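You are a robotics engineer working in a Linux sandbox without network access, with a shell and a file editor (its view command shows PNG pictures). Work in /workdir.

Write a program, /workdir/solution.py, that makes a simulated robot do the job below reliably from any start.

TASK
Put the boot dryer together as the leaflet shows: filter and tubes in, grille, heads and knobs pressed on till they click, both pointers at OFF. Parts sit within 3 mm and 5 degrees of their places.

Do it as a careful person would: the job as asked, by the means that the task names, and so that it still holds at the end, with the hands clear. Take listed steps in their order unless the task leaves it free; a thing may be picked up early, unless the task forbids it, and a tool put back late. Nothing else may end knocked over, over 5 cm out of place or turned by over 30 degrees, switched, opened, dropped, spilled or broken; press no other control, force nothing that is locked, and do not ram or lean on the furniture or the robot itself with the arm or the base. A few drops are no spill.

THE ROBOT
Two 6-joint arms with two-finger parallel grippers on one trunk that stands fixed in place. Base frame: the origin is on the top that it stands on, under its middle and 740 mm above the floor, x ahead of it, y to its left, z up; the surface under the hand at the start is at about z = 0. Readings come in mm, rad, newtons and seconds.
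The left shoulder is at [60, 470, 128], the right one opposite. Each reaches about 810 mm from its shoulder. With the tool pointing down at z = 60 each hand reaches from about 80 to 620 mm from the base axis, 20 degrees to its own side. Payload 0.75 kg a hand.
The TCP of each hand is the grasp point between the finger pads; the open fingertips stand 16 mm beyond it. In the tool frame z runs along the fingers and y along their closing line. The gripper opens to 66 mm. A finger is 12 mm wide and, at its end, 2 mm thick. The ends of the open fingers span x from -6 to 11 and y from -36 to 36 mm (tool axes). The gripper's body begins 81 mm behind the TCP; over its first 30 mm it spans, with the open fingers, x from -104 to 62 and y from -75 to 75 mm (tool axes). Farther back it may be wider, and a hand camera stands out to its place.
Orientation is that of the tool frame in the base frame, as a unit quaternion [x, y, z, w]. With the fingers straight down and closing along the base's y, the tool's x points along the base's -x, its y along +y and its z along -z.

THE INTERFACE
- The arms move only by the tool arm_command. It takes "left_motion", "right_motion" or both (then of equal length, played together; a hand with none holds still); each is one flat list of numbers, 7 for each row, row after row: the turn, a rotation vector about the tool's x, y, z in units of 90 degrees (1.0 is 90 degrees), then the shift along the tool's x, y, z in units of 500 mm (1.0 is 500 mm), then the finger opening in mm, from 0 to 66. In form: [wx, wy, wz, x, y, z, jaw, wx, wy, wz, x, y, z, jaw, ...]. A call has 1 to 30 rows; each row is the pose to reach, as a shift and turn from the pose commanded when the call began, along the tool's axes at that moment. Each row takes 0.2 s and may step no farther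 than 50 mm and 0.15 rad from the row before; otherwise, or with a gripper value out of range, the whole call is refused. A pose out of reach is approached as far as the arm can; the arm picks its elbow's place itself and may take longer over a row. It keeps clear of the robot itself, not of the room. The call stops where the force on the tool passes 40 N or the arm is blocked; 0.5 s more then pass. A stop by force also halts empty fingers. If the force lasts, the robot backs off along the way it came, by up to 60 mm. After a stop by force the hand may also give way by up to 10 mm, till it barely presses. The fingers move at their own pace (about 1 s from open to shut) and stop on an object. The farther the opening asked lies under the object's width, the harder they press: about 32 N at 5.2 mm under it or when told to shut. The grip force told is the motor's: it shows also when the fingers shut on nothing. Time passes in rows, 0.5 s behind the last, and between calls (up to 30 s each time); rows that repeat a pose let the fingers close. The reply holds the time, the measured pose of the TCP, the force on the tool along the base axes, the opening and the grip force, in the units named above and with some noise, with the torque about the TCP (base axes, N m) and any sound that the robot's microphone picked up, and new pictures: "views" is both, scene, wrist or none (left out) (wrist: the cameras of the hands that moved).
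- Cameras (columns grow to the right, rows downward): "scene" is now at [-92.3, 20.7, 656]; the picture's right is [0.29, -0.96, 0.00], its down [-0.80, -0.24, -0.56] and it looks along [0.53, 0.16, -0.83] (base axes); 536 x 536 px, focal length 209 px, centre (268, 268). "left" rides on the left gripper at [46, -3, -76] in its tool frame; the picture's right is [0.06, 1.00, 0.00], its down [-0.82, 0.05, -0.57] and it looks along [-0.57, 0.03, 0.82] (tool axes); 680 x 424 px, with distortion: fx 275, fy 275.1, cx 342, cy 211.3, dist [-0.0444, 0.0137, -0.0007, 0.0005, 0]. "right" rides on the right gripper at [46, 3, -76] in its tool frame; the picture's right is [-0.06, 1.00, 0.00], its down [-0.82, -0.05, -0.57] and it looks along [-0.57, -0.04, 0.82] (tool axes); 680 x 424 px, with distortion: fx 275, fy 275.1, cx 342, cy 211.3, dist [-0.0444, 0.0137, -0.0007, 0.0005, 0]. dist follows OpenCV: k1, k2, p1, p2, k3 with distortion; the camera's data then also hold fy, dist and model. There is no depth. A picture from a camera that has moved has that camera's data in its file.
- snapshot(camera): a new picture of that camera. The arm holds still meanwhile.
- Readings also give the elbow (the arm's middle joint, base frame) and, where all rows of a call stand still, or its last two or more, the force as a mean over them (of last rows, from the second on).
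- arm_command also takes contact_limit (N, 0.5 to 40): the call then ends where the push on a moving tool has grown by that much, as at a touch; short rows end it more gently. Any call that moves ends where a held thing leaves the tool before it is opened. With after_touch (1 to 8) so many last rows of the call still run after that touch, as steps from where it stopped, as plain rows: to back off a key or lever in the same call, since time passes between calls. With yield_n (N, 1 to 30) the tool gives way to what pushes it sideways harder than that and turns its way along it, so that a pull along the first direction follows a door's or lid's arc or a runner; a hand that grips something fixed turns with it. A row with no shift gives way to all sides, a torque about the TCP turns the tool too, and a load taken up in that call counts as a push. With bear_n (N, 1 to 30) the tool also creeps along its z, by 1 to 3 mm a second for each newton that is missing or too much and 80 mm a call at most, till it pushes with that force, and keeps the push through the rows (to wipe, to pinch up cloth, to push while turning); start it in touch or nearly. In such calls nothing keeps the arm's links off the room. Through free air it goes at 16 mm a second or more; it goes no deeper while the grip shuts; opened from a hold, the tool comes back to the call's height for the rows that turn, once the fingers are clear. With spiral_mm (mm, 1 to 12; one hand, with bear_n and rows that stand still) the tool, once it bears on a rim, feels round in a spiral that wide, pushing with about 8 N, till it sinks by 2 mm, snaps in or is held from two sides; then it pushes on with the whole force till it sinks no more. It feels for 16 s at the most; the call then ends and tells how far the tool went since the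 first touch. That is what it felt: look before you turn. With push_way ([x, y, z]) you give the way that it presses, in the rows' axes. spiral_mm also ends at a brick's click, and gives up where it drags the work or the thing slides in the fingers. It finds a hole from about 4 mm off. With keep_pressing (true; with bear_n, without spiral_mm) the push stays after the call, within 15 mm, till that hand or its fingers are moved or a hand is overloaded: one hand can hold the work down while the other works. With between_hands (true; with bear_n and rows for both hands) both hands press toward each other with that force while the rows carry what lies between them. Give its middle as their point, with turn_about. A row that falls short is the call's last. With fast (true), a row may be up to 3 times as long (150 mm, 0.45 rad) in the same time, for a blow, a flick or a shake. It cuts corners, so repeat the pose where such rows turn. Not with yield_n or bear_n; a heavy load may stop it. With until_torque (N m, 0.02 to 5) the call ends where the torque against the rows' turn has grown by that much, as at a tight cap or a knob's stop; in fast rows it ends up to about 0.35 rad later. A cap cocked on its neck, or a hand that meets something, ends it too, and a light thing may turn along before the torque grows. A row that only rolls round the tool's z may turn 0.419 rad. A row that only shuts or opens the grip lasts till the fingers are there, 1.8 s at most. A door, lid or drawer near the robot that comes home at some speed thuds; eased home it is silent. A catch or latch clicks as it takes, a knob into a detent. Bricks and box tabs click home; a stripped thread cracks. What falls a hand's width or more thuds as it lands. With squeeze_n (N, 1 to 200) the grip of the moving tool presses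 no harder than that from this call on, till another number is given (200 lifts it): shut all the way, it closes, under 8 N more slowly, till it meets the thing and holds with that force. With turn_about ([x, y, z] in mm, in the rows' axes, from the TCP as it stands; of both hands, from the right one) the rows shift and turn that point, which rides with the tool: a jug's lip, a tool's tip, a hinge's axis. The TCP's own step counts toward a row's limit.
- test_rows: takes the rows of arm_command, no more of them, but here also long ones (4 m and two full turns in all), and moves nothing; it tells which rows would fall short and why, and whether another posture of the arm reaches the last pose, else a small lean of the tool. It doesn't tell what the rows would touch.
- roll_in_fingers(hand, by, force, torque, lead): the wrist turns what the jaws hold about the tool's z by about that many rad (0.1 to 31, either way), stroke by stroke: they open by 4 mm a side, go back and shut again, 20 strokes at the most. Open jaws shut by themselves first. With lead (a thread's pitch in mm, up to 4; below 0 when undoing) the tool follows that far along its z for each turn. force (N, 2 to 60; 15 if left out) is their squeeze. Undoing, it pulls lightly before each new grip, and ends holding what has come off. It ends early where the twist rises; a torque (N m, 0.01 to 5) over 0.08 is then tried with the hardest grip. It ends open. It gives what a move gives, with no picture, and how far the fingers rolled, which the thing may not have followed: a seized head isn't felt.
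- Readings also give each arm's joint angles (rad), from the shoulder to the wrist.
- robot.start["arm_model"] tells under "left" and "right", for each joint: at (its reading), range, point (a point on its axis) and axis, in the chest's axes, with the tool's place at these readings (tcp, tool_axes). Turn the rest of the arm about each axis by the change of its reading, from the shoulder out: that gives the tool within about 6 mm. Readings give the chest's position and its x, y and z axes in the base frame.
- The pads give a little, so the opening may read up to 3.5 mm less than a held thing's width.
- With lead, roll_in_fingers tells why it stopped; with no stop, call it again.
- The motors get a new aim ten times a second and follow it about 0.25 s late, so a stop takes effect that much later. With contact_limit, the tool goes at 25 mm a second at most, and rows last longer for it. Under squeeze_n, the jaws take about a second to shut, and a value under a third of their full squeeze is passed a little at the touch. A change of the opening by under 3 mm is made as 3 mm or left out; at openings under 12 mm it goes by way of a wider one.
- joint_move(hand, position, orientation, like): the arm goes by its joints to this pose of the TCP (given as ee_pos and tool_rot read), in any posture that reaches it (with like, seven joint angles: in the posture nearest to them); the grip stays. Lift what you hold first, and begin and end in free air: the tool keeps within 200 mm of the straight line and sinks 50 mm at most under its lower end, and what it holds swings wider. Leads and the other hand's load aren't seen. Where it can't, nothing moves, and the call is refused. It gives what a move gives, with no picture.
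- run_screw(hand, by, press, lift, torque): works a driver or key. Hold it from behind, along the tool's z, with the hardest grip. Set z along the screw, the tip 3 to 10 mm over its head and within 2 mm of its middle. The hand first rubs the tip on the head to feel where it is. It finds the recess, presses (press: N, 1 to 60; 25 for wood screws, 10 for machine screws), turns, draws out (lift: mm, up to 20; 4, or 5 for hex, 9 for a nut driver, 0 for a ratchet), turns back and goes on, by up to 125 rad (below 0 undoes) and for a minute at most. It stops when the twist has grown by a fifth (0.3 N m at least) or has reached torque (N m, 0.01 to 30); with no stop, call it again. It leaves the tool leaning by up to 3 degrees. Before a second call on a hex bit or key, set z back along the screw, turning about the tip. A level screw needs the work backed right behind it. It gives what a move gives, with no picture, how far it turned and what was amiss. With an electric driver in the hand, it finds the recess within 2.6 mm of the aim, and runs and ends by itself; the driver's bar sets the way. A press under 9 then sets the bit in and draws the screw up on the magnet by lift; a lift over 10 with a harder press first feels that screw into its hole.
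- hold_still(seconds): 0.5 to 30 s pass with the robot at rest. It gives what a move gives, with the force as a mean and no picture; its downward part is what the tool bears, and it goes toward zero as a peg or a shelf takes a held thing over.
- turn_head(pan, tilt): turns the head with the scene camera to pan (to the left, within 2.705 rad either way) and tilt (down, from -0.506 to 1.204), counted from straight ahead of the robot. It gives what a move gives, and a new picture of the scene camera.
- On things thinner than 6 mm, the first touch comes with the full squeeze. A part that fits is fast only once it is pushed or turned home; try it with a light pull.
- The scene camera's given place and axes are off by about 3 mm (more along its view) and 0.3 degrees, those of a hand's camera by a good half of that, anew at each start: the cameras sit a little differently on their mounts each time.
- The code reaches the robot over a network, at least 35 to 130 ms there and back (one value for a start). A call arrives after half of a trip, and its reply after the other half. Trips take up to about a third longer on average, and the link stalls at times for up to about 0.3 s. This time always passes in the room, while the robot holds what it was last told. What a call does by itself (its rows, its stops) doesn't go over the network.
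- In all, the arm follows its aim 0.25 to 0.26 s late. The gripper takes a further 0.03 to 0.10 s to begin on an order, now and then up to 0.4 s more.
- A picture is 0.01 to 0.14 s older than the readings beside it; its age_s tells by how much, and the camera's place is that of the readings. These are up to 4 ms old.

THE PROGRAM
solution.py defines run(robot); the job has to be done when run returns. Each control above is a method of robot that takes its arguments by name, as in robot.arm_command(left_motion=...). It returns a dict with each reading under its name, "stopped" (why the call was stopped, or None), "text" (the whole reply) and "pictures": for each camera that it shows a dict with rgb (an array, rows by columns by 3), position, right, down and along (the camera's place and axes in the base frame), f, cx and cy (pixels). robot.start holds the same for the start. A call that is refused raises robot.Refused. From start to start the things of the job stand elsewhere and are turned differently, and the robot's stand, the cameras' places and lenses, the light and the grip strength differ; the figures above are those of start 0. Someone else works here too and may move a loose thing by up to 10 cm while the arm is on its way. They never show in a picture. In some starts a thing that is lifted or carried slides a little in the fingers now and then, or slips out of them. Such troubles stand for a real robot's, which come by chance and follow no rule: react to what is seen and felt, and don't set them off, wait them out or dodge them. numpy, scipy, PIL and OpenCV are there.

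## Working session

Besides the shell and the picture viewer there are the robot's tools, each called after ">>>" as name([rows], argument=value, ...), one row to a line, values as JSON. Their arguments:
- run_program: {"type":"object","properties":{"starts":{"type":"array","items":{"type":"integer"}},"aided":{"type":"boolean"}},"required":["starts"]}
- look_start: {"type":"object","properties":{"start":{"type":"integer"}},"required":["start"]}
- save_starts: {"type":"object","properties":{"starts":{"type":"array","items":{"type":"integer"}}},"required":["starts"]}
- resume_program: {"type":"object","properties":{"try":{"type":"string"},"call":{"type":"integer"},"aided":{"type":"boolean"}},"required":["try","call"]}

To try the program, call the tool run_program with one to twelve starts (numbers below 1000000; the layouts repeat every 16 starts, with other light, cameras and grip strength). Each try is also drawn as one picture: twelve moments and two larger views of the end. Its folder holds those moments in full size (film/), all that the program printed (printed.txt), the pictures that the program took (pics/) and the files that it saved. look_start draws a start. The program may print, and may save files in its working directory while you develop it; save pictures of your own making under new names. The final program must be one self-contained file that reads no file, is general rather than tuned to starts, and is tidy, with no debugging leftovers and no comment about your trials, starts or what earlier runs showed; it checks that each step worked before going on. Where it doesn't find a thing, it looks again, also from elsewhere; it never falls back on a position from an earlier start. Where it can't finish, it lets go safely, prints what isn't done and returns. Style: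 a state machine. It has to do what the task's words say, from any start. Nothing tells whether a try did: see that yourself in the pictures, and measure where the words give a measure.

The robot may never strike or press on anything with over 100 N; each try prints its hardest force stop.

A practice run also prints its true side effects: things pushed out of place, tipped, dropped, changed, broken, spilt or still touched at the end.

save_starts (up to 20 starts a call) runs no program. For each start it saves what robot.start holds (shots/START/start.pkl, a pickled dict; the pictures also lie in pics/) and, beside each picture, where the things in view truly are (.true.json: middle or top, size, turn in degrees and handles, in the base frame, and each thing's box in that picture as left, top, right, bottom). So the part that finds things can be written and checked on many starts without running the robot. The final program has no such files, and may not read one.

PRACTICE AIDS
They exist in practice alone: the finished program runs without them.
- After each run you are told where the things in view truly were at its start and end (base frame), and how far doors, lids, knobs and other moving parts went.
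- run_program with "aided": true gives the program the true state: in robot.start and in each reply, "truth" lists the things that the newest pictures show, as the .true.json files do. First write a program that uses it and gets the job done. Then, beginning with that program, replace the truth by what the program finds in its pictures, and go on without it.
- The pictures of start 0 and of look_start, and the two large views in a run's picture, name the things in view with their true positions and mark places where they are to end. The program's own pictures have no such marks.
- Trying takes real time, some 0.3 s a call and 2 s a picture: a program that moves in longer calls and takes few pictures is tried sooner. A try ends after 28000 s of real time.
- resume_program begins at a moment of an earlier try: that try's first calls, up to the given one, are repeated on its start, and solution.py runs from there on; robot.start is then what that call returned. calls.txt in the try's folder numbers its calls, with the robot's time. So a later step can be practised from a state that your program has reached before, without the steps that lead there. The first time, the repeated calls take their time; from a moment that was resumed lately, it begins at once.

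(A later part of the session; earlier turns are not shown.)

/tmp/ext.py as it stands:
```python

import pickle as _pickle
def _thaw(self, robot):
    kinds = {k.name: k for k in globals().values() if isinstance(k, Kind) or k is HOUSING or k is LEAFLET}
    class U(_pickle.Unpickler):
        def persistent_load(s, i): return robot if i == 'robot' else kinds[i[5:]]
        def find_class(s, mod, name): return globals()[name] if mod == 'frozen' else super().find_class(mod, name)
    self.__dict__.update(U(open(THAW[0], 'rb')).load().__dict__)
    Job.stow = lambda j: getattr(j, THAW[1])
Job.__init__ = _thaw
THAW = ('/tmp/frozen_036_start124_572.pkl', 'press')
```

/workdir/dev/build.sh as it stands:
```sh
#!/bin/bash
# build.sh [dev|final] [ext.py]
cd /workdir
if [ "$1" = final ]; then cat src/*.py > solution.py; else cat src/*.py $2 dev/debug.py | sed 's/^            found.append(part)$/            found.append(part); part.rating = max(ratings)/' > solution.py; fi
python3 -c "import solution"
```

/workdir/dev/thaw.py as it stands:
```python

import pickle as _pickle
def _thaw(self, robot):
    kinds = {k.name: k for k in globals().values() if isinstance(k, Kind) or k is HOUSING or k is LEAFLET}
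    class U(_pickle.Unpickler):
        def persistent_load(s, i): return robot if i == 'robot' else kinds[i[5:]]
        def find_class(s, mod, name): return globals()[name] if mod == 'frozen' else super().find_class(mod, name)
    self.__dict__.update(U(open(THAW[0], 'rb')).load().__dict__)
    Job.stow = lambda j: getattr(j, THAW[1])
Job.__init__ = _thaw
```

```bash
cd /workdir && (cat dev/thaw.py; echo "THAW = ('/tmp/frozen_036_start124_552.pkl', 'press')") > /tmp/ext.py && dev/build.sh dev /tmp/ext.py && cat dev/plantest2.py | tail -42; nproc
```

```text
    rng = np.random.default_rng(seed); i = seed % 16
    arms, W, d = world(i)
    if seed < 16: return arms, W, d
    leaf = [t for t in W if t.kind is LEAFLET][0]; rel = inverse(d.pose) @ leaf.pose
    if i in (1, 7): d.pose = shift(*rng.uniform(-15, 15, 2)) @ d.pose @ spin(2, rng.uniform(-8, 8) * DEG)
    else:
        d.pose = shift(rng.uniform(360, 448), rng.uniform(-5, 115)) @ spin(2, (-90 + rng.uniform(-11, 11) + 180 * (rng.uniform() < REV)) * DEG)
        leaf.pose = shift(d.pose[0, 3] + rng.uniform(118, 140), d.pose[1, 3] + rng.uniform(-80, 80)) @ spin(2, (-90 + rng.uniform(-6, 6)) * DEG)
    parts = [t for t in W if t.kind not in (HOUSING, LEAFLET)]; fixed = [d, leaf]
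    for t in sorted(parts, key=lambda t: -t.kind.radius):
        p0 = t.pose.copy()
        for k in range(400):
            t.pose = shift(*rng.normal(0, 35 + k / 5, 2)) @ p0
            if t.kind.pointer: t.pose = t.pose @ spin(2, rng.uniform(0, 6.28))
            c = spine(t.kind, t.pose) if lean(t.pose) > 1 else t.pose[None, :3, 3] + 10 * UP
            gap = min(thing_distance(c, o).min() for o in fixed) - t.kind.radius
            if gap > 22 and rod_distance(c, *POST).min() > 45 and min(np.hypot(*(c[0, :2] - a.kinematics.shoulder[:2])) for a in arms) > 150 and min(np.hypot(*(c[0, :2] - a.kinematics.shoulder[:2])) for a in arms) < 520: break
        fixed.append(t)
    return arms, W, d
REV = float(os.environ.get('REV', 0.25))
def one(seed):
    arms, W, d = layout(seed); J = Job.__new__(Job); J.arms = arms; J.bench = B = Bench(None, arms, arms[0].calibration); B.things += W; B.dryer = d; B.leaflet = [t for t in W if t.kind is LEAFLET][0]
    J.planner = P = Planner(arms, B.things); J.setbacks = J.rounds = 0; J.part = None; t0 = time.time(); line = '%3d %s %.0f:' % (seed, d.pose[:2, 3].round(), heading(d.pose) / DEG)
    for t in W: t.inspected = True
    for it in range(40):
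        try: s = J.choose()
        except Hindered as e:
            J.setbacks += 1; line += f' [{e}]' if J.setbacks == 1 else '!'
            if J.setbacks > 4: line += ' FAIL'; break
            continue
        if s is None: break
        if s == J.give_up: line += ' GIVEUP FAIL'; break
        p, a = J.part, J.arm; tilt = round(180 - lean(J.tool) / DEG)
        if J.aside is not None: line += f' [relay {p.kind.name} {a.side[0]}{tilt} {p.pose[:2, 3].round()}>{J.aside[:2, 3].round()}{"L" * int(lean(J.aside) > 1)}]'; p.pose = J.aside; continue
        goal = J.next_pose(J.step); turn = P.arrival(a, p, goal, J.tool); p.pose = goal @ turn; twist = p is J.step.part
        J.step.part, J.step.sits = p, spin(2, heading(inverse(B.goal(J.step)) @ p.pose)); J.setbacks = J.rounds = 0
        line += f' {"tw" * twist}{a.side[0]}{tilt}'
    else: line += ' FAIL'
    return line + ' t=%.0f' % (time.time() - t0)
if __name__ == '__main__':
    with Pool(2) as p:
        for l in p.imap(one, range(int(sys.argv[1]), int(sys.argv[2]))): print(l, flush=True)
2
```

>>> resume_program(try="036_start124", call=552, aided=true)

```text
start 124: the program ran to its end; ended at 837 s after 38 calls; force stops 0; side effects: none; picture: runs/038_start124/film.png
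truly, at the start (base frame, mm): dryer base middle [403.0, 96.0, 44.0], turned -95.0 degrees; air filter middle [240.0, 314.0, 11.0], turned -125.0 degrees; boot tube middle [353.0, 488.0, 83.0], turned 89.0 degrees; boot tube middle [363.0, 372.0, 83.0], turned 179.0 degrees; glove tube middle [249.0, 434.0, 55.0], turned 59.0 degrees; glove tube middle [395.0, 303.0, 55.0], turned -60.0 degrees; filter grille middle [221.0, 23.0, 14.0], turned -174.0 degrees; heat knob middle [254.0, -57.0, 11.0], turned -79.0 degrees; timer knob middle [201.0, -166.0, 11.0], turned -8.0 degrees; boot head middle [159.0, 192.0, 25.0], turned -106.0 degrees; boot head middle [165.0, 367.0, 25.0], turned 157.0 degrees; glove head middle [291.0, -165.0, 23.0], turned -143.0 degrees; glove head middle [118.0, -1.0, 23.0], turned 138.0 degrees
truly, at the end (base frame, mm): dryer base middle [403.0, 96.0, 44.0], turned -95.0 degrees; air filter middle [367.0, 99.0, 77.0], turned 116.0 degrees; boot tube middle [443.0, 33.0, 149.0], turned 48.0 degrees; boot tube middle [453.0, 152.0, 149.0], turned 144.0 degrees; glove tube middle [419.0, 219.0, 121.0], turned -61.0 degrees; glove tube middle [398.0, -27.0, 121.0], turned 43.0 degrees; filter grille middle [367.0, 99.0, 80.0], turned -148.0 degrees; heat knob middle [363.0, 168.0, 77.0], turned -95.0 degrees; timer knob middle [351.0, 32.0, 77.0], turned -94.0 degrees; boot head middle [453.0, 152.0, 240.0], turned -33.0 degrees; boot head middle [443.0, 32.0, 240.0], turned 3.0 degrees; glove head middle [398.0, -27.0, 183.0], turned -106.0 degrees; glove head middle [419.0, 219.0, 183.0], turned -180.0 degrees
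#38 The boot dryer is put together.
calls 38 cpu 2
```

```bash
cd /workdir && cat runs/038_start124/trace.txt | grep -v " fit " | cut -c1-170 | head -70
```

```text
#0 t=0 cpu=1 PRESS
   #1 push 0 h=18.5 off [1.  0.4] F [ 3.7 -5.5  1. ] gap 52.4
   #2 push 4 h=16.5 off [0.4 1.8] F [ 2.7 -3.9  0.2] gap 52.4
   #3 push 1 h=16.0 off [-0.4  1.5] F [ 4.4 -5.7  2.5] gap 52.4
   #4 push 5 h=15.9 off [-0.9  2.9] F [ 3.6 -3.9  5.5] gap 52.4
   #5 push 8 h=15.8 off [-1.4  3.7] F [ 1.8 -1.6  5.2] gap 52.4
   #6 push 12 h=15.5 off [-2.8  4.6] F [-0.8  0.6  6.6] gap 52.4
   pads in part [-2.7 -0.6 24.4] gap 52.4 boot head@[437.1  37.2 255.2] lean 4 yaw -154.1  truth [439.0, 37.0, 256.0] yaw 3.0 tilt 3
#8 t=795.1 cpu=1 ALIGN
   pads in part [-2.7 -0.7 24.4] gap 52.4 boot head@[439.8  33.6 258.4] lean 1 yaw -155.2  truth [442.0, 33.0, 259.0] yaw 2.0 tilt 1
   settled [0.6 0.7 0.9] [-0.3  0.   0.2] #17
#17 t=803.8 cpu=1 PRESS
   #18 push 0 h=15.6 off [-0.3 -0.7] F [ 2.4 -4.6  2.7] gap 52.4
   #19 push 0 h=10.5 off [-0.4 -1.3] F [ 3.8 -6.   2.9] gap 52.4
   #20 push 0 h=9.1 off [ 0.4 -1.7] F [ 4.6 -5.8  6.6] gap 52.4
   #21 push 0 h=8.9 off [ 0.8 -2.2] F [ 3.6 -5.2  5.7] gap 52.4
   #22 push 4 h=8.3 off [ 0.2 -1.4] F [ 4.5 -5.9  7.6] gap 52.4
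   #23 push 7 h=6.1 off [-0.5 -0.8] F [ 2.9 -4.9  9.5] gap 52.4
   #24 push 5 h=6.1 off [-0.9 -0.4] F [ 1.6 -1.7  5.7] gap 52.4
   #25 push 8 h=5.8 off [-0.8 -0.4] F [ 1.5 -2.6  9. ] gap 52.4
   #26 push 12 h=5.4 off [-1.4  0.2] F [-0.8  0.5  9.2] gap 52.4
   #27 push 15 h=4.7 off [-1.7  0.7] F [-0.8 -0.3 13.8] gap 52.4
   #28 t=816.1 arm_command {} | heard: snap
   #28 push 19 h=0.5 off [-2.9  1.8] F [-0.7  2.1 13.4] gap 52.4
#28 t=816.1 cpu=1 STROKE
#34 t=825.3 cpu=1 VERIFY
   RESULT boot head@[440.3  33.  239.1] lean 1 yaw -155.2 rel [ 0.2  0.1 -1.1] survey turn -120.0  truth [443.0, 32.0, 240.0] yaw 3.0 tilt 1
#35 t=825.3 cpu=2 SURVEY
   #38 fit-scene dryer base: m=0.93 n=281 s=0.63 d=[-0.9  0.5 -0. ] [-0.  -0.   0.3]
#38 t=836.6 cpu=2 CALIBRATE
#38 t=836.6 cpu=2 CHOOSE
!! The boot dryer is put together.
```

```bash
cd /workdir && dev/build.sh dev && (cd dev && timeout 1500 python3 plantest2.py 0 64 > /tmp/plan.txt 2>&1 &) ; sleep 2
```

```text
(no output)
```

>>> run_program(starts=[136,137,138,139,140,141,142,143,144,145,146,156])

```text
start 136: the program ran to its end; ended at 975 s after 656 calls; force stops 0; side effects: none; picture: runs/039_start136/film.png
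truly, at the start (base frame, mm): dryer base middle [372.0, 100.0, 44.0], turned -82.0 degrees; air filter middle [63.0, 226.0, 11.0], turned -128.0 degrees; boot tube middle [258.0, 341.0, 20.0], turned -145.0 degrees; boot tube middle [433.0, 339.0, 83.0], turned 18.0 degrees; glove tube middle [324.0, 438.0, 16.0], turned -67.0 degrees; glove tube middle [364.0, 355.0, 55.0], turned -80.0 degrees; filter grille middle [81.0, 70.0, 14.0], turned -91.0 degrees; heat knob middle [121.0, -49.0, 11.0], turned -71.0 degrees; timer knob middle [215.0, -61.0, 11.0], turned 21.0 degrees; boot head middle [212.0, 236.0, 25.0], turned -80.0 degrees; boot head middle [215.0, 316.0, 25.0], turned -2.0 degrees; glove head middle [215.0, -221.0, 23.0], turned -143.0 degrees; glove head middle [201.0, 136.0, 23.0], turned 172.0 degrees
truly, at the end (base frame, mm): dryer base middle [372.0, 100.0, 44.0], turned -82.0 degrees; boot tube middle [425.0, 46.0, 149.0], turned -108.0 degrees; boot tube middle [409.0, 165.0, 149.0], turned -12.0 degrees; glove tube middle [394.0, -22.0, 121.0], turned -24.0 degrees; glove tube middle [361.0, 223.0, 121.0], turned -89.0 degrees; filter grille middle [337.0, 95.0, 80.0], turned -53.0 degrees; heat knob middle [318.0, 161.0, 77.0], turned -83.0 degrees; timer knob middle [336.0, 26.0, 77.0], turned -83.0 degrees; boot head middle [425.0, 46.0, 240.0], turned -159.0 degrees; boot head middle [410.0, 165.0, 241.0], turned 83.0 degrees; glove head middle [394.0, -22.0, 183.0], turned -105.0 degrees; glove head middle [361.0, 223.0, 184.0], turned -162.0 degrees
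#579 carry: the part slipped out of the fingers
#656 The boot dryer is put together.
calls 656 cpu 83

start 137: the program ran to its end; ended at 911 s after 614 calls; force stops 0; side effects: none; picture: runs/039_start137/film.png
truly, at the start (base frame, mm): dryer base middle [427.0, 27.0, 44.0], turned -98.0 degrees; air filter middle [194.0, 76.0, 11.0], turned 176.0 degrees; boot tube middle [364.0, 387.0, 83.0], turned -152.0 degrees; boot tube middle [416.0, 240.0, 83.0], turned -72.0 degrees; glove tube middle [253.0, 294.0, 55.0], turned -70.0 degrees; glove tube middle [348.0, 282.0, 55.0], turned -71.0 degrees; filter grille middle [155.0, -18.0, 14.0], turned -79.0 degrees; heat knob middle [265.0, -21.0, 11.0], turned 128.0 degrees; timer knob middle [205.0, -139.0, 11.0], turned 139.0 degrees; boot head middle [142.0, 148.0, 25.0], turned -170.0 degrees; boot head middle [168.0, 289.0, 25.0], turned 115.0 degrees; glove head middle [70.0, -222.0, 23.0], turned -59.0 degrees; glove head middle [273.0, 70.0, 23.0], turned -12.0 degrees; leaflet middle [662.0, 65.0, 133.0], turned -92.0 degrees
truly, at the end (base frame, mm): dryer base middle [427.0, 27.0, 44.0], turned -98.0 degrees; boot tube middle [462.0, -39.0, 149.0], turned -73.0 degrees; boot tube middle [480.0, 80.0, 149.0], turned -72.0 degrees; glove tube middle [414.0, -96.0, 121.0], turned 151.0 degrees; glove tube middle [450.0, 149.0, 121.0], turned -117.0 degrees; filter grille middle [391.0, 32.0, 80.0], turned -43.0 degrees; heat knob middle [391.0, 101.0, 77.0], turned -99.0 degrees; timer knob middle [371.0, -33.0, 77.0], turned -99.0 degrees; boot head middle [462.0, -39.0, 240.0], turned 126.0 degrees; boot head middle [480.0, 80.0, 240.0], turned 28.0 degrees;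 glove head middle [414.0, -96.0, 183.0], turned -158.0 degrees; glove head middle [450.0, 149.0, 183.0], turned -3.0 degrees
#26 take: the air filter isn't where it was
#614 The boot dryer is put together.
calls 614 cpu 72

start 138: the program ran to its end; ended at 941 s after 628 calls; force stops 0; side effects: none; picture: runs/039_start138/film.png
truly, at the start (base frame, mm): dryer base middle [361.0, 88.0, 44.0], turned -91.0 degrees; air filter middle [44.0, 193.0, 11.0], turned 8.0 degrees; boot tube middle [287.0, 490.0, 83.0], turned 126.0 degrees; boot tube middle [431.0, 310.0, 83.0], turned 124.0 degrees; glove tube middle [333.0, 415.0, 55.0], turned -91.0 degrees; glove tube middle [206.0, 264.0, 55.0], turned -89.0 degrees; filter grille middle [195.0, 85.0, 14.0], turned -93.0 degrees; heat knob middle [185.0, -43.0, 11.0], turned -52.0 degrees; timer knob middle [277.0, -158.0, 11.0], turned -28.0 degrees; boot head middle [107.0, 108.0, 25.0], turned -142.0 degrees; boot head middle [214.0, 357.0, 25.0], turned 176.0 degrees; glove head middle [245.0, -269.0, 23.0], turned -48.0 degrees; glove head middle [117.0, -21.0, 23.0], turned -156.0 degrees; leaflet middle [587.0, 140.0, 133.0], turned -92.0 degrees
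truly, at the end (base frame, mm): dryer base middle [361.0, 88.0, 44.0], turned -91.0 degrees; boot tube middle [408.0, 147.0, 149.0], turned 72.0 degrees; boot tube middle [405.0, 26.0, 149.0], turned 115.0 degrees; glove tube middle [364.0, -36.0, 121.0], turned 135.0 degrees; glove tube middle [369.0, 212.0, 121.0], turned -83.0 degrees; filter grille middle [325.0, 89.0, 80.0], turned -111.0 degrees; heat knob middle [317.0, 157.0, 77.0], turned -90.0 degrees; timer knob middle [314.0, 21.0, 77.0], turned -91.0 degrees; boot head middle [408.0, 147.0, 240.0], turned -101.0 degrees; boot head middle [405.0, 26.0, 240.0], turned -95.0 degrees; glove head middle [364.0, -36.0, 183.0], turned -163.0 degrees; glove head middle [370.0, 211.0, 183.0], turned -116.0 degrees
#71 approach: the filter grille isn't where it was
#628 The boot dryer is put together.
calls 628 cpu 78

start 139: the program ran to its end; ended at 828 s after 577 calls; force stops 0; side effects: none; picture: runs/039_start139/film.png
truly, at the start (base frame, mm): dryer base middle [435.0, 41.0, 44.0], turned -100.0 degrees; air filter middle [257.0, 196.0, 11.0], turned -16.0 degrees; boot tube middle [486.0, 402.0, 83.0], turned -114.0 degrees; boot tube middle [397.0, 272.0, 83.0], turned -14.0 degrees; glove tube middle [332.0, 343.0, 55.0], turned -9.0 degrees; glove tube middle [268.0, 310.0, 55.0], turned -44.0 degrees; filter grille middle [264.0, 108.0, 14.0], turned -76.0 degrees; heat knob middle [272.0, -133.0, 11.0], turned -27.0 degrees; timer knob middle [171.0, -140.0, 11.0], turned 95.0 degrees; boot head middle [164.0, 160.0, 25.0], turned -172.0 degrees; boot head middle [88.0, 272.0, 25.0], turned -77.0 degrees; glove head middle [127.0, -63.0, 23.0], turned -115.0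 degrees; glove head middle [197.0, -31.0, 23.0], turned -84.0 degrees; leaflet middle [669.0, 61.0, 133.0], turned -89.0 degrees
truly, at the end (base frame, mm): dryer base middle [435.0, 41.0, 44.0], turned -100.0 degrees; boot tube middle [489.0, 93.0, 149.0], turned -142.0 degrees; boot tube middle [469.0, -25.0, 149.0], turned 74.0 degrees; glove tube middle [418.0, -82.0, 121.0], turned 37.0 degrees; glove tube middle [460.0, 163.0, 121.0], turned -56.0 degrees; filter grille middle [399.0, 47.0, 80.0], turned -67.0 degrees; heat knob middle [401.0, 116.0, 77.0], turned -99.0 degrees; timer knob middle [378.0, -18.0, 77.0], turned -100.0 degrees; boot head middle [469.0, -26.0, 240.0], turned 111.0 degrees; boot head middle [489.0, 93.0, 240.0], turned 62.0 degrees; glove head middle [418.0, -82.0, 183.0], turned -120.0 degrees; glove head middle [460.0, 163.0, 183.0], turned -28.0 degrees
#577 The boot dryer is put together.
calls 577 cpu 68

start 140: the program ran to its end; ended at 851 s after 581 calls; force stops 0; side effects: none; picture: runs/039_start140/film.png
truly, at the start (base frame, mm): dryer base middle [403.0, 96.0, 44.0], turned -95.0 degrees; air filter middle [240.0, 314.0, 11.0], turned -125.0 degrees; boot tube middle [353.0, 488.0, 83.0], turned 89.0 degrees; boot tube middle [363.0, 372.0, 83.0], turned 179.0 degrees; glove tube middle [249.0, 434.0, 55.0], turned 59.0 degrees; glove tube middle [395.0, 303.0, 55.0], turned -60.0 degrees; filter grille middle [221.0, 23.0, 14.0], turned -174.0 degrees; heat knob middle [254.0, -57.0, 11.0], turned -79.0 degrees; timer knob middle [201.0, -166.0, 11.0], turned -8.0 degrees; boot head middle [159.0, 192.0, 25.0], turned -106.0 degrees; boot head middle [165.0, 367.0, 25.0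], turned 157.0 degrees; glove head middle [291.0, -165.0, 23.0], turned -143.0 degrees; glove head middle [118.0, -1.0, 23.0], turned 138.0 degrees; leaflet middle [626.0, 99.0, 133.0], turned -91.0 degrees
truly, at the end (base frame, mm): dryer base middle [403.0, 96.0, 44.0], turned -95.0 degrees; boot tube middle [453.0, 152.0, 149.0], turned 54.0 degrees; boot tube middle [443.0, 32.0, 149.0], turned 157.0 degrees; glove tube middle [419.0, 220.0, 121.0], turned -47.0 degrees; glove tube middle [398.0, -28.0, 121.0], turned 48.0 degrees; filter grille middle [367.0, 99.0, 80.0], turned -148.0 degrees; heat knob middle [363.0, 168.0, 77.0], turned -93.0 degrees; timer knob middle [352.0, 32.0, 77.0], turned -95.0 degrees; boot head middle [453.0, 152.0, 240.0], turned -30.0 degrees; boot head middle [443.0, 32.0, 240.0], turned -83.0 degrees; glove head middle [398.0, -28.0, 183.0], turned -99.0 degrees; glove head middle [419.0, 220.0, 183.0], turned -173.0 degrees
#581 The boot dryer is put together.
calls 581 cpu 73

start 141: the program ran to its end; ended at 886 s after 617 calls; force stops 0; side effects: none; picture: runs/039_start141/film.png
truly, at the start (base frame, mm): dryer base middle [431.0, 14.0, 44.0], turned -89.0 degrees; air filter middle [199.0, 273.0, 11.0], turned -50.0 degrees; boot tube middle [429.0, 462.0, 83.0], turned -173.0 degrees; boot tube middle [422.0, 335.0, 83.0], turned -27.0 degrees; glove tube middle [291.0, 298.0, 55.0], turned -25.0 degrees; glove tube middle [455.0, 231.0, 55.0], turned -130.0 degrees; filter grille middle [181.0, 90.0, 14.0], turned -15.0 degrees; heat knob middle [216.0, -137.0, 11.0], turned 64.0 degrees; timer knob middle [285.0, -102.0, 11.0], turned -114.0 degrees; boot head middle [283.0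, 102.0, 25.0], turned 77.0 degrees; boot head middle [221.0, 374.0, 25.0], turned -83.0 degrees; glove head middle [227.0, -246.0, 23.0], turned -126.0 degrees; glove head middle [285.0, -19.0, 23.0], turned -126.0 degrees; leaflet middle [664.0, -4.0, 133.0], turned -90.0 degrees
truly, at the end (base frame, mm): dryer base middle [431.0, 14.0, 44.0], turned -89.0 degrees; boot tube middle [475.0, 76.0, 149.0], turned 150.0 degrees; boot tube middle [478.0, -45.0, 149.0], turned 56.0 degrees; glove tube middle [439.0, -109.0, 121.0], turned -144.0 degrees; glove tube middle [434.0, 139.0, 121.0], turned 170.0 degrees; filter grille middle [395.0, 14.0, 80.0], turned -31.0 degrees; heat knob middle [384.0, 81.0, 77.0], turned -88.0 degrees; timer knob middle [387.0, -55.0, 77.0], turned -89.0 degrees; boot head middle [478.0, -45.0, 240.0], turned 84.0 degrees; boot head middle [476.0, 76.0, 240.0], turned 152.0 degrees; glove head middle [439.0, -109.0, 183.0], turned -94.0 degrees; glove head middle [434.0, 138.0, 183.0], turned -143.0 degrees
#617 The boot dryer is put together.
calls 617 cpu 72

start 142: the program ran to its end; ended at 845 s after 585 calls; force stops 0; side effects: none; picture: runs/039_start142/film.png
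truly, at the start (base frame, mm): dryer base middle [400.0, 113.0, 44.0], turned -91.0 degrees; air filter middle [146.0, 269.0, 11.0], turned -97.0 degrees; boot tube middle [339.0, 413.0, 83.0], turned 56.0 degrees; boot tube middle [449.0, 338.0, 83.0], turned 1.0 degrees; glove tube middle [271.0, 383.0, 55.0], turned 73.0 degrees; glove tube middle [227.0, 198.0, 55.0], turned 58.0 degrees; filter grille middle [256.0, 80.0, 14.0], turned 88.0 degrees; heat knob middle [98.0, -40.0, 11.0], turned 77.0 degrees; timer knob middle [165.0, -117.0, 11.0], turned -167.0 degrees; boot head middle [78.0, 184.0, 25.0], turned -8.0 degrees; boot head middle [35.0, 273.0, 25.0], turned -93.0 degrees; glove head middle [214.0, -53.0, 23.0], turned 14.0 degrees; glove head middle [124.0, 84.0, 23.0], turned -157.0 degrees
truly, at the end (base frame, mm): dryer base middle [400.0, 113.0, 44.0], turned -91.0 degrees; boot tube middle [444.0, 52.0, 149.0], turned 37.0 degrees; boot tube middle [446.0, 172.0, 149.0], turned -19.0 degrees; glove tube middle [407.0, 237.0, 121.0], turned -36.0 degrees; glove tube middle [402.0, -11.0, 121.0], turned 69.0 degrees; filter grille middle [364.0, 114.0, 80.0], turned 57.0 degrees; heat knob middle [355.0, 182.0, 77.0], turned -90.0 degrees; timer knob middle [353.0, 46.0, 77.0], turned -91.0 degrees; boot head middle [444.0, 52.0, 240.0], turned 152.0 degrees; boot head middle [446.0, 172.0, 240.0], turned 92.0 degrees; glove head middle [407.0, 237.0, 183.0], turned 13.0 degrees; glove head middle [402.0, -11.0, 183.0], turned 149.0 degrees
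#585 The boot dryer is put together.
calls 585 cpu 64

start 143: the program ran to its end; ended at 993 s after 628 calls; force stops 0; side effects: none; picture: runs/039_start143/film.png
truly, at the start (base frame, mm): dryer base middle [412.0, 18.0, 44.0], turned -90.0 degrees; air filter middle [317.0, 239.0, 11.0], turned -54.0 degrees; boot tube middle [469.0, 414.0, 83.0], turned -72.0 degrees; boot tube middle [470.0, 285.0, 83.0], turned 84.0 degrees; glove tube middle [310.0, 327.0, 55.0], turned 49.0 degrees; glove tube middle [408.0, 250.0, 55.0], turned -84.0 degrees; filter grille middle [261.0, 33.0, 14.0], turned -78.0 degrees; heat knob middle [122.0, 28.0, 11.0], turned 43.0 degrees; timer knob middle [187.0, -72.0, 11.0], turned 17.0 degrees; boot head middle [201.0, 144.0, 25.0], turned -74.0 degrees; boot head middle [73.0, 276.0, 25.0], turned -114.0 degrees; glove head middle [79.0, -169.0, 23.0], turned 164.0 degrees; glove head middle [263.0, -63.0, 23.0], turned -139.0 degrees; leaflet middle [652.0, 142.0, 133.0], turned -87.0 degrees
truly, at the end (base frame, mm): dryer base middle [412.0, 18.0, 44.0], turned -90.0 degrees; boot tube middle [457.0, -42.0, 149.0], turned -164.0 degrees; boot tube middle [457.0, 77.0, 149.0], turned 62.0 degrees; glove tube middle [417.0, -106.0, 121.0], turned -89.0 degrees; glove tube middle [417.0, 142.0, 121.0], turned -142.0 degrees; filter grille middle [376.0, 18.0, 80.0], turned -85.0 degrees; heat knob middle [366.0, 86.0, 77.0], turned -89.0 degrees; timer knob middle [366.0, -50.0, 77.0], turned -91.0 degrees; boot head middle [457.0, -42.0, 240.0], turned -128.0 degrees; boot head middle [457.0, 77.0, 240.0], turned 36.0 degrees; glove head middle [417.0, -106.0, 184.0], turned 120.0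 degrees; glove head middle [417.0, 141.0, 184.0], turned -144.0 degrees
#628 The boot dryer is put together.
calls 628 cpu 95

start 144: the program ran to its end; ended at 2454 s after 1042 calls; force stops 0; side effects: none; picture: runs/039_start144/film.png
truly, at the start (base frame, mm): dryer base middle [438.0, 13.0, 44.0], turned -92.0 degrees; air filter middle [209.0, 228.0, 11.0], turned 125.0 degrees; boot tube middle [352.0, 393.0, 83.0], turned 51.0 degrees; boot tube middle [412.0, 269.0, 83.0], turned 98.0 degrees; glove tube middle [326.0, 319.0, 55.0], turned -92.0 degrees; glove tube middle [293.0, 238.0, 55.0], turned -90.0 degrees; filter grille middle [257.0, -7.0, 14.0], turned -120.0 degrees; heat knob middle [304.0, -85.0, 11.0], turned 12.0 degrees; timer knob middle [272.0, -186.0, 11.0], turned -135.0 degrees; boot head middle [211.0, 138.0, 25.0], turned -123.0 degrees; boot head middle [271.0, 396.0, 25.0], turned 120.0 degrees; glove head middle [86.0, -184.0, 23.0], turned 52.0 degrees; glove head middle [125.0, -52.0, 23.0], turned 101.0 degrees; leaflet middle [655.0, 50.0, 133.0], turned -92.0 degrees
truly, at the end (base frame, mm): dryer base middle [438.0, 13.0, 44.0], turned -92.0 degrees; boot tube middle [485.0, 72.0, 149.0], turned 12.0 degrees; boot tube middle [481.0, -48.0, 149.0], turned -166.0 degrees; glove tube middle [448.0, 137.0, 121.0], turned -166.0 degrees; glove tube middle [438.0, -111.0, 121.0], turned 135.0 degrees; filter grille middle [402.0, 14.0, 80.0], turned -104.0 degrees; heat knob middle [395.0, 83.0, 77.0], turned -93.0 degrees; timer knob middle [389.0, -53.0, 77.0], turned -91.0 degrees; boot head middle [481.0, -49.0, 240.0], turned -135.0 degrees; boot head middle [311.0, 332.0, 25.0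], turned 96.0 degrees; glove head middle [438.0, -111.0, 183.0], turned 7.0 degrees; glove head middle [448.0, 137.0, 184.0], turned 146.0 degrees
#411 verify: the boot tube doesn't sit in its place
#446 choose: no boot tube is to be seen
#648 carry: the boot tube isn't where it was
#695 choose: no boot tube is to be seen
#724 choose: no boot tube is to be seen
#752 choose: no boot tube is to be seen
#804 carry: the boot tube isn't where it was
#851 choose: no boot tube is to be seen
#880 choose: no boot tube is to be seen
#910 approach: the boot tube isn't where it was
#942 choose: no boot tube is to be seen
#972 approach: the boot tube isn't where it was
#1007 choose: no boot tube is to be seen
#1041 approach: the boot tube isn't where it was
#1042 Not done: boot tube, boot head
calls 1042 cpu 515

start 145: the program ran to its end; ended at 1240 s after 724 calls; force stops 0; side effects: none; picture: runs/039_start145/film.png
truly, at the start (base frame, mm): dryer base middle [260.0, 55.0, 44.0], turned -135.0 degrees; air filter middle [266.0, 369.0, 11.0], turned -117.0 degrees; boot tube middle [366.0, 536.0, 83.0], turned 61.0 degrees; boot tube middle [461.0, 244.0, 83.0], turned 43.0 degrees; glove tube middle [417.0, 341.0, 55.0], turned 66.0 degrees; glove tube middle [365.0, 308.0, 55.0], turned -159.0 degrees; filter grille middle [114.0, 152.0, 14.0], turned -44.0 degrees; heat knob middle [-31.0, 212.0, 11.0], turned -61.0 degrees; timer knob middle [-78.0, 147.0, 11.0], turned -2.0 degrees; boot head middle [185.0, 308.0, 25.0], turned -52.0 degrees; boot head middle [246.0, 496.0, 25.0], turned -4.0 degrees; glove head middle [-59.0, -147.0, 23.0], turned 107.0 degrees; glove head middle [51.0, 252.0, 23.0], turned 26.0 degrees; leaflet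 middle [531.0, -461.0, 133.0], turned 45.0 degrees
truly, at the end (base frame, mm): dryer base middle [260.0, 54.0, 44.0], turned -136.0 degrees; air filter middle [235.0, 79.0, 77.0], turned -73.0 degrees; boot tube middle [249.0, -20.0, 149.0], turned -2.0 degrees; boot tube middle [335.0, 64.0, 149.0], turned -8.0 degrees; glove tube middle [175.0, -36.0, 121.0], turned 9.0 degrees; glove tube middle [353.0, 137.0, 121.0], turned 139.0 degrees; filter grille middle [235.0, 80.0, 80.0], turned -23.0 degrees; heat knob middle [277.0, 134.0, 77.0], turned -136.0 degrees; timer knob middle [180.0, 39.0, 77.0], turned -136.0 degrees; boot head middle [335.0, 64.0, 240.0], turned -175.0 degrees; boot head middle [249.0, -20.0, 240.0], turned -65.0 degrees; glove head middle [175.0, -36.0, 183.0], turned 50.0 degrees; glove head middle [353.0, 138.0, 184.0], turned 175.0 degrees; leaflet middle [531.0, -461.0, 133.0], turned 45.0 degrees
#591 carry: the boot tube isn't where it was
#636 choose: no boot tube is to be seen
#724 The boot dryer is put together.
calls 724 cpu 132

start 146: the program ran to its end; ended at 953 s after 615 calls; force stops 0; side effects: none; picture: runs/039_start146/film.png
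truly, at the start (base frame, mm): dryer base middle [441.0, 57.0, 44.0], turned -86.0 degrees; air filter middle [182.0, 279.0, 11.0], turned 13.0 degrees; boot tube middle [374.0, 430.0, 83.0], turned -67.0 degrees; boot tube middle [498.0, 292.0, 83.0], turned -99.0 degrees; glove tube middle [363.0, 337.0, 55.0], turned -31.0 degrees; glove tube middle [412.0, 275.0, 55.0], turned -64.0 degrees; filter grille middle [123.0, 61.0, 14.0], turned 107.0 degrees; heat knob middle [287.0, -127.0, 11.0], turned 146.0 degrees; timer knob middle [143.0, -41.0, 11.0], turned 176.0 degrees; boot head middle [287.0, 102.0, 25.0], turned -26.0 degrees; boot head middle [249.0, 402.0, 25.0], turned 57.0 degrees; glove head middle [261.0, -199.0, 23.0], turned 70.0 degrees; glove head middle [246.0, 25.0, 23.0], turned 88.0 degrees; leaflet middle [670.0, 43.0, 133.0], turned -89.0 degrees
truly, at the end (base frame, mm): dryer base middle [441.0, 57.0, 44.0], turned -86.0 degrees; boot tube middle [481.0, 120.0, 149.0], turned -95.0 degrees; boot tube middle [490.0, 1.0, 149.0], turned -4.0 degrees; glove tube middle [454.0, -66.0, 121.0], turned -151.0 degrees; glove tube middle [437.0, 181.0, 121.0], turned -73.0 degrees; filter grille middle [405.0, 55.0, 80.0], turned 141.0 degrees; heat knob middle [390.0, 122.0, 77.0], turned -86.0 degrees; timer knob middle [400.0, -14.0, 77.0], turned -86.0 degrees; boot head middle [490.0, 1.0, 240.0], turned -5.0 degrees; boot head middle [481.0, 120.0, 240.0], turned -66.0 degrees; glove head middle [454.0, -66.0, 183.0], turned 103.0 degrees; glove head middle [437.0, 181.0, 183.0], turned 132.0 degrees
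#302 lift: the fingers are empty
#615 The boot dryer is put together.
calls 615 cpu 79

start 156: the program ran to its end; ended at 812 s after 543 calls; force stops 0; side effects: none; picture: runs/039_start156/film.png
truly, at the start (base frame, mm): dryer base middle [403.0, 96.0, 44.0], turned -95.0 degrees; air filter middle [240.0, 314.0, 11.0], turned -125.0 degrees; boot tube middle [353.0, 488.0, 83.0], turned 89.0 degrees; boot tube middle [363.0, 372.0, 83.0], turned 179.0 degrees; glove tube middle [249.0, 434.0, 55.0], turned 59.0 degrees; glove tube middle [395.0, 303.0, 55.0], turned -60.0 degrees; filter grille middle [221.0, 23.0, 14.0], turned -174.0 degrees; heat knob middle [254.0, -57.0, 11.0], turned -79.0 degrees; timer knob middle [201.0, -166.0, 11.0], turned -8.0 degrees; boot head middle [159.0, 192.0, 25.0], turned -106.0 degrees; boot head middle [165.0, 367.0, 25.0], turned 157.0 degrees; glove head middle [291.0, -165.0, 23.0], turned -143.0 degrees; glove head middle [118.0, -1.0, 23.0], turned 138.0 degrees
truly, at the end (base frame, mm): dryer base middle [403.0, 96.0, 44.0], turned -95.0 degrees; boot tube middle [443.0, 33.0, 149.0], turned 53.0 degrees; boot tube middle [453.0, 153.0, 149.0], turned 144.0 degrees; glove tube middle [419.0, 220.0, 121.0], turned -58.0 degrees; glove tube middle [398.0, -28.0, 121.0], turned 47.0 degrees; filter grille middle [367.0, 99.0, 80.0], turned -148.0 degrees; heat knob middle [363.0, 168.0, 77.0], turned -94.0 degrees; timer knob middle [352.0, 32.0, 77.0], turned -95.0 degrees; boot head middle [453.0, 152.0, 240.0], turned -106.0 degrees; boot head middle [443.0, 33.0, 240.0], turned -82.0 degrees; glove head middle [398.0, -28.0, 183.0], turned -106.0 degrees; glove head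 middle [419.0, 219.0, 183.0], turned -174.0 degrees
#543 The boot dryer is put together.
calls 543 cpu 73
```

```bash
cd /workdir && cp /tmp/final_v1.py solution.py; wc -l /tmp/plan.txt; grep -c FAIL /tmp/plan.txt; head -16 /tmp/plan.txt | cut -c1-200
```

```text
64 /tmp/plan.txt
0
  0 [438.  13.] -92: l10 l20 l20 r10 l20 l44 l20 l55 l10 r10 l37 r37 t=5
  1 [260.  55.] -135: l10 l10 l10 l10 l10 l20 l10 l20 r10 l10 l20 l20 t=3
  2 [441.  57.] -86: l10 l10 l20 l20 l20 l44 l20 l50 l10 r20 l30 r50 t=5
  3 [409.  42.] -90: l10 l20 l10 r10 l20 l37 l20 l37 l20 r20 l30 r37 t=5
  4 [432.  11.] -84: l10 r20 l30 r10 l10 l50 l20 l55 l10 r20 l37 r44 t=5
  5 [407.   2.] 92: l20 r20 r20 l20 twl10 twl20 r30 l20 l10 l30 l10 r10 r20 l20 t=5
  6 [431.  46.] -90: l10 l20 l10 r10 l10 r37 l20 l55 l20 r20 l30 r44 t=5
  7 [253.  66.] -128: l10 l10 l20 l10 l20 l10 l10 l10 l10 r30 l10 l20 t=3
  8 [372. 100.] -82: l10 l10 l10 r10 l20 [relay glove tube l90 [303. 489.]>[105. -60.]L] r90 l10 [relay boot tube l90 [326. 388.]>[ 78. -60.]L] r70 l10 r20 l10 l30 t=7
  9 [427.  27.] -98: l10 l20 l10 r20 l20 l44 l20 l50 l10 r10 r37 l37 t=5
 10 [361.  88.] -91: l10 l10 l10 r10 l10 l30 l10 l20 l20 r20 l10 l30 t=4
 11 [435.  41.] -100: l10 l10 l30 r10 l10 l37 l20 l44 l10 r20 l37 r44 t=6
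 12 [403.  96.] -95: l10 l20 l10 r20 l10 l37 l10 l20 l10 r20 l37 l20 t=5
 13 [431.  14.] -89: l10 r20 r30 r10 l10 l44 l20 l55 l10 r10 r37 l30 t=14
 14 [400. 113.] -91: l10 l10 l10 l10 l20 l20 l10 l20 l10 r30 l20 l37 t=24
 15 [412.  18.] -90: l20 l20 l10 r10 l20 l44 l20 l55 r10 l10 l30 r37 t=59
```

```bash
cd /workdir && T=runs/039_start144/trace.txt; grep -n "#40[5-9] \|#41[01] " $T | cut -c1-200 | tail -12; grep -B3 -A1 "RESULT boot tube" $T | cut -c1-200; grep -B7 "^!! carry\|^!! approach" $T | cut -c1-170 | head -60; echo; grep -B7 "^!! carry" runs/039_start145/trace.txt | cut -c1-170; cat dev/over.py
```

```text
512:#410 t=611.2 cpu=73 VERIFY
513:   #411 fit dryer base: m=0.79 n=117 s=0.47 d=[-1.2 -0.5 -0.3] [-0.1  0.1  0.1]
514:   #411 fit boot tube: m=0.43 n=283 s=0.29 d=[ 0.7 -0.1  2.8] [-0.9  0.5  0. ]
517:#411 t=611.2 cpu=73 RECOVER
#351 t=518.2 cpu=61 VERIFY
   #352 fit dryer base: m=0.90 n=191 s=0.61 d=[0.1 0.3 0.2] [ 0.1 -0.   0. ]
   #352 fit boot tube: m=0.60 n=330 s=0.31 d=[-1.   0.9 -0.1] [-0.1  0.6  0. ]
   RESULT boot tube@[485.5  69.1 148.5] lean 1 yaw -32.3 rel [-1.3 -0.4 -0.2] survey turn 60.0 
#352 t=518.2 cpu=62 SURVEY
--
#479 t=846.0 cpu=126 VERIFY
   #480 fit dryer base: m=0.71 n=145 s=0.40 d=[-1.1  0.4  0.3] [ 0.   0.1 -0. ]
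   #480 fit boot tube: m=0.73 n=310 s=0.38 d=[-0.2 -0.8  0.1] [-0.5  0.5 -0. ]
   RESULT boot tube@[481.1 -50.7 148.5] lean 1 yaw -0.0 rel [ 0.8 -0.2  0. ] survey turn 92.3 
#480 t=846.0 cpu=126 SURVEY
--
#784 t=1564.2 cpu=279 VERIFY
   #785 fit dryer base: m=0.78 n=174 s=0.48 d=[ 1.4 -0.2 -0. ] [ 0.  -0.1 -0. ]
   #785 fit boot tube: m=0.54 n=338 s=0.31 d=[-0.7  1.7  0.1] [0.2 0.3 0. ]
   RESULT boot tube@[485.3  70.2 148.9] lean 0 yaw 0.0 rel [-1.6 -0.7  0.1] survey turn 92.3 
#785 t=1564.2 cpu=280 SURVEY
   #647 fit boot head: m=0.81 n=91 s=0.46 d=[0.6 0.5 0.4] [ 0.6 -0.4 -0. ]
   #647 fit boot head: m=0.80 n=91 s=0.46 d=[0.6 0.5 0.4] [ 0.5 -0.5  0. ]
   pads in part [ 0.5  0.3 28.3] gap 52.4 boot head@[451.4  32.9 273.1] lean 2 yaw 75.6 
   #647 fit boot tube: m=0.44 n=275 s=0.26 d=[-1.7 -0.8  0.3] [-0.2  0.8  0. ]
   #647 fit boot tube: m=0.43 n=275 s=0.28 d=[-3.  -1.1  0.5] [-0.3  1.2  0. ]
   #648 fit-scene dryer base: m=0.90 n=288 s=0.53 d=[-0.6  1.3  0. ] [-0.   0.  -0.1]
   lost boot tube@[485.3  69.1 148.8] lean 0 yaw -32.2
!! carry: the boot tube isn't where it was
--
   #803 fit boot head: m=0.77 n=90 s=0.47 d=[0.1 0.1 0.1] [-0.3  0.3  0. ]
   #803 fit boot head: m=0.77 n=90 s=0.47 d=[0.1 0.1 0.1] [-0.3  0.4  0. ]
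   pads in part [ 0.3 -0.3 26.9] gap 52.4 boot head@[449.2  35.4 273.6] lean 0 yaw 71.9 
   #803 fit boot tube: m=0.41 n=274 s=0.25 d=[-1.3  0.7  0.5] [0.3 0.4 0. ]
   #803 fit boot tube: m=0.40 n=273 s=0.26 d=[-2.9  1.5  0.6] [0.6 1.  0. ]
   #804 fit-scene dryer base: m=0.90 n=289 s=0.52 d=[-0.7  1.1  0. ] [-0.  0. -0.]
   lost boot tube@[485.6  68.9 148.8] lean 0 yaw 0.0
!! carry: the boot tube isn't where it was
--
   #908 search ['boot tube'] 1.15
   #908 search ['boot tube'] 0.95 
      boot tube@[485.8  68.  148.5] lean 0 yaw 0.0 r=1.07
#908 t=1939.8 cpu=391 CHOOSE
#908 t=1939.8 cpu=391 APPROACH left boot tube@[485.8  68.  148.5] lean 0 yaw 0.0 tilt 37 aside=False
   #910 fit boot tube: m=0.47 n=301 s=0.26 d=[ 1.5  0.9 -0.2] [ 0.3 -0.3  0. ]
   lost boot tube@[485.8  68.  148.5] lean 0 yaw 0.0
!! approach: the boot tube isn't where it was
--
   #970 search ['boot tube'] 1.15
   #970 search ['boot tube'] 0.95 
      boot tube@[485.3  66.6 148.5] lean 0 yaw 0.0 r=1.12
#970 t=2162.5 cpu=456 CHOOSE
#970 t=2162.5 cpu=456 APPROACH left boot tube@[485.3  66.6 148.5] lean 0 yaw 0.0 tilt 30 aside=False
   #972 fit boot tube: m=0.47 n=336 s=0.27 d=[-0.6  3.7  0.2] [0.5 0.4 0. ]
   lost boot tube@[485.3  66.6 148.5] lean 0 yaw 0.0
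!! approach: the boot tube isn't where it was
--
   #1037 search ['boot tube'] 1.15
   #1037 search ['boot tube'] 0.95 
      boot tube@[486.3  67.8 148.5] lean 0 yaw 0.0 r=0.99
#1037 t=2410.5 cpu=515 CHOOSE
#1037 t=2410.5 cpu=515 APPROACH left boot tube@[486.3  67.8 148.5] lean 0 yaw 0.0 tilt 37 aside=False
   #1041 fit boot tube: m=0.27 n=321 s=0.16 d=[-1.   1.3 -0.3] [0.  0.5 0. ]
   lost boot tube@[486.3  67.8 148.5] lean 0 yaw 0.0
!! approach: the boot tube isn't where it was

   #590 fit boot head: m=0.95 n=86 s=0.52 d=[ 0.2 -0.3  0.3] [-0.5 -0.4  0. ]
   #590 fit boot head: m=0.94 n=86 s=0.52 d=[ 0.2 -0.3  0.3] [-0.5 -0.4  0. ]
   pads in part [ 0.   0.5 26.4] gap 52.2 boot head@[211.8 -40.6 264.4] lean 2 yaw 176.2 
   #590 fit boot tube: m=0.31 n=220 s=0.13 d=[ 0.4 -0.4 -0.3] [ 0.7  1.4 -0. ]
   #590 fit boot tube: m=0.38 n=220 s=0.17 d=[ 8.1 -5.1 -0.9] [-0.7 -0.7 -0. ]
   #591 fit-scene dryer base: m=0.74 n=150 s=0.43 d=[-2.7  1.5  0. ] [-0.   0.   0.2]
   lost boot tube@[255.2 -19.2 148.3] lean 0 yaw -75.9
!! carry: the boot tube isn't where it was
import sys; sys.path.insert(0,'/workdir/dev')
from showtest import *
# over.py RUN:call [x0,y0,x1,y1] : whole picture with all the fits of that call drawn
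name, n = sys.argv[1].split(':'); R = Run(name); n = int(n)
box = [int(v) for v in sys.argv[2].split(',')] if len(sys.argv) > 2 else None
img = np.ascontiguousarray(R.picture(n)[1]['rgb'][..., ::-1]); s = 2 if not box else max(2, int(1100 / (box[2] - box[0])))
img = cv2.resize(img, None, fx=s, fy=s, interpolation=cv2.INTER_CUBIC)
last = {f[1]: f for f in R.fits if f[0] == n}
K = dict(KINDS); K['dryer base'] = m.HOUSING; K['leaflet'] = m.LEAFLET
for f in last.values():
    v = R.view(m, n, f[4]); v.blockers = [m.Thing(K[a], p) for a, p in f[5]]
    P = f[2] @ m.from_twist(f[6]['twist']) if f[6] else f[2]
    for p in m.Outline(v, m.Thing(K[f[1]], P), P).pixels: cv2.circle(img, tuple(((p + .5) * s - .5).round().astype(int)), 1, (0, 255, 0), -1)
    if f[1] == 'dryer base':
        for x, y, r, a, b in m.HOUSING.SHAFTS:
            for z in (a, b):
                for p in v.project(m.apply(P, m.circle(x, y, r, z, 12)[:, :3])): cv2.circle(img, tuple(((p + .5) * s - .5).round().astype(int)), 1, (255, 0, 255), -1)
if box: img = img[box[1] * s:box[3] * s, box[0] * s:box[2] * s]
cv2.imwrite('/tmp/a.png', img)
```

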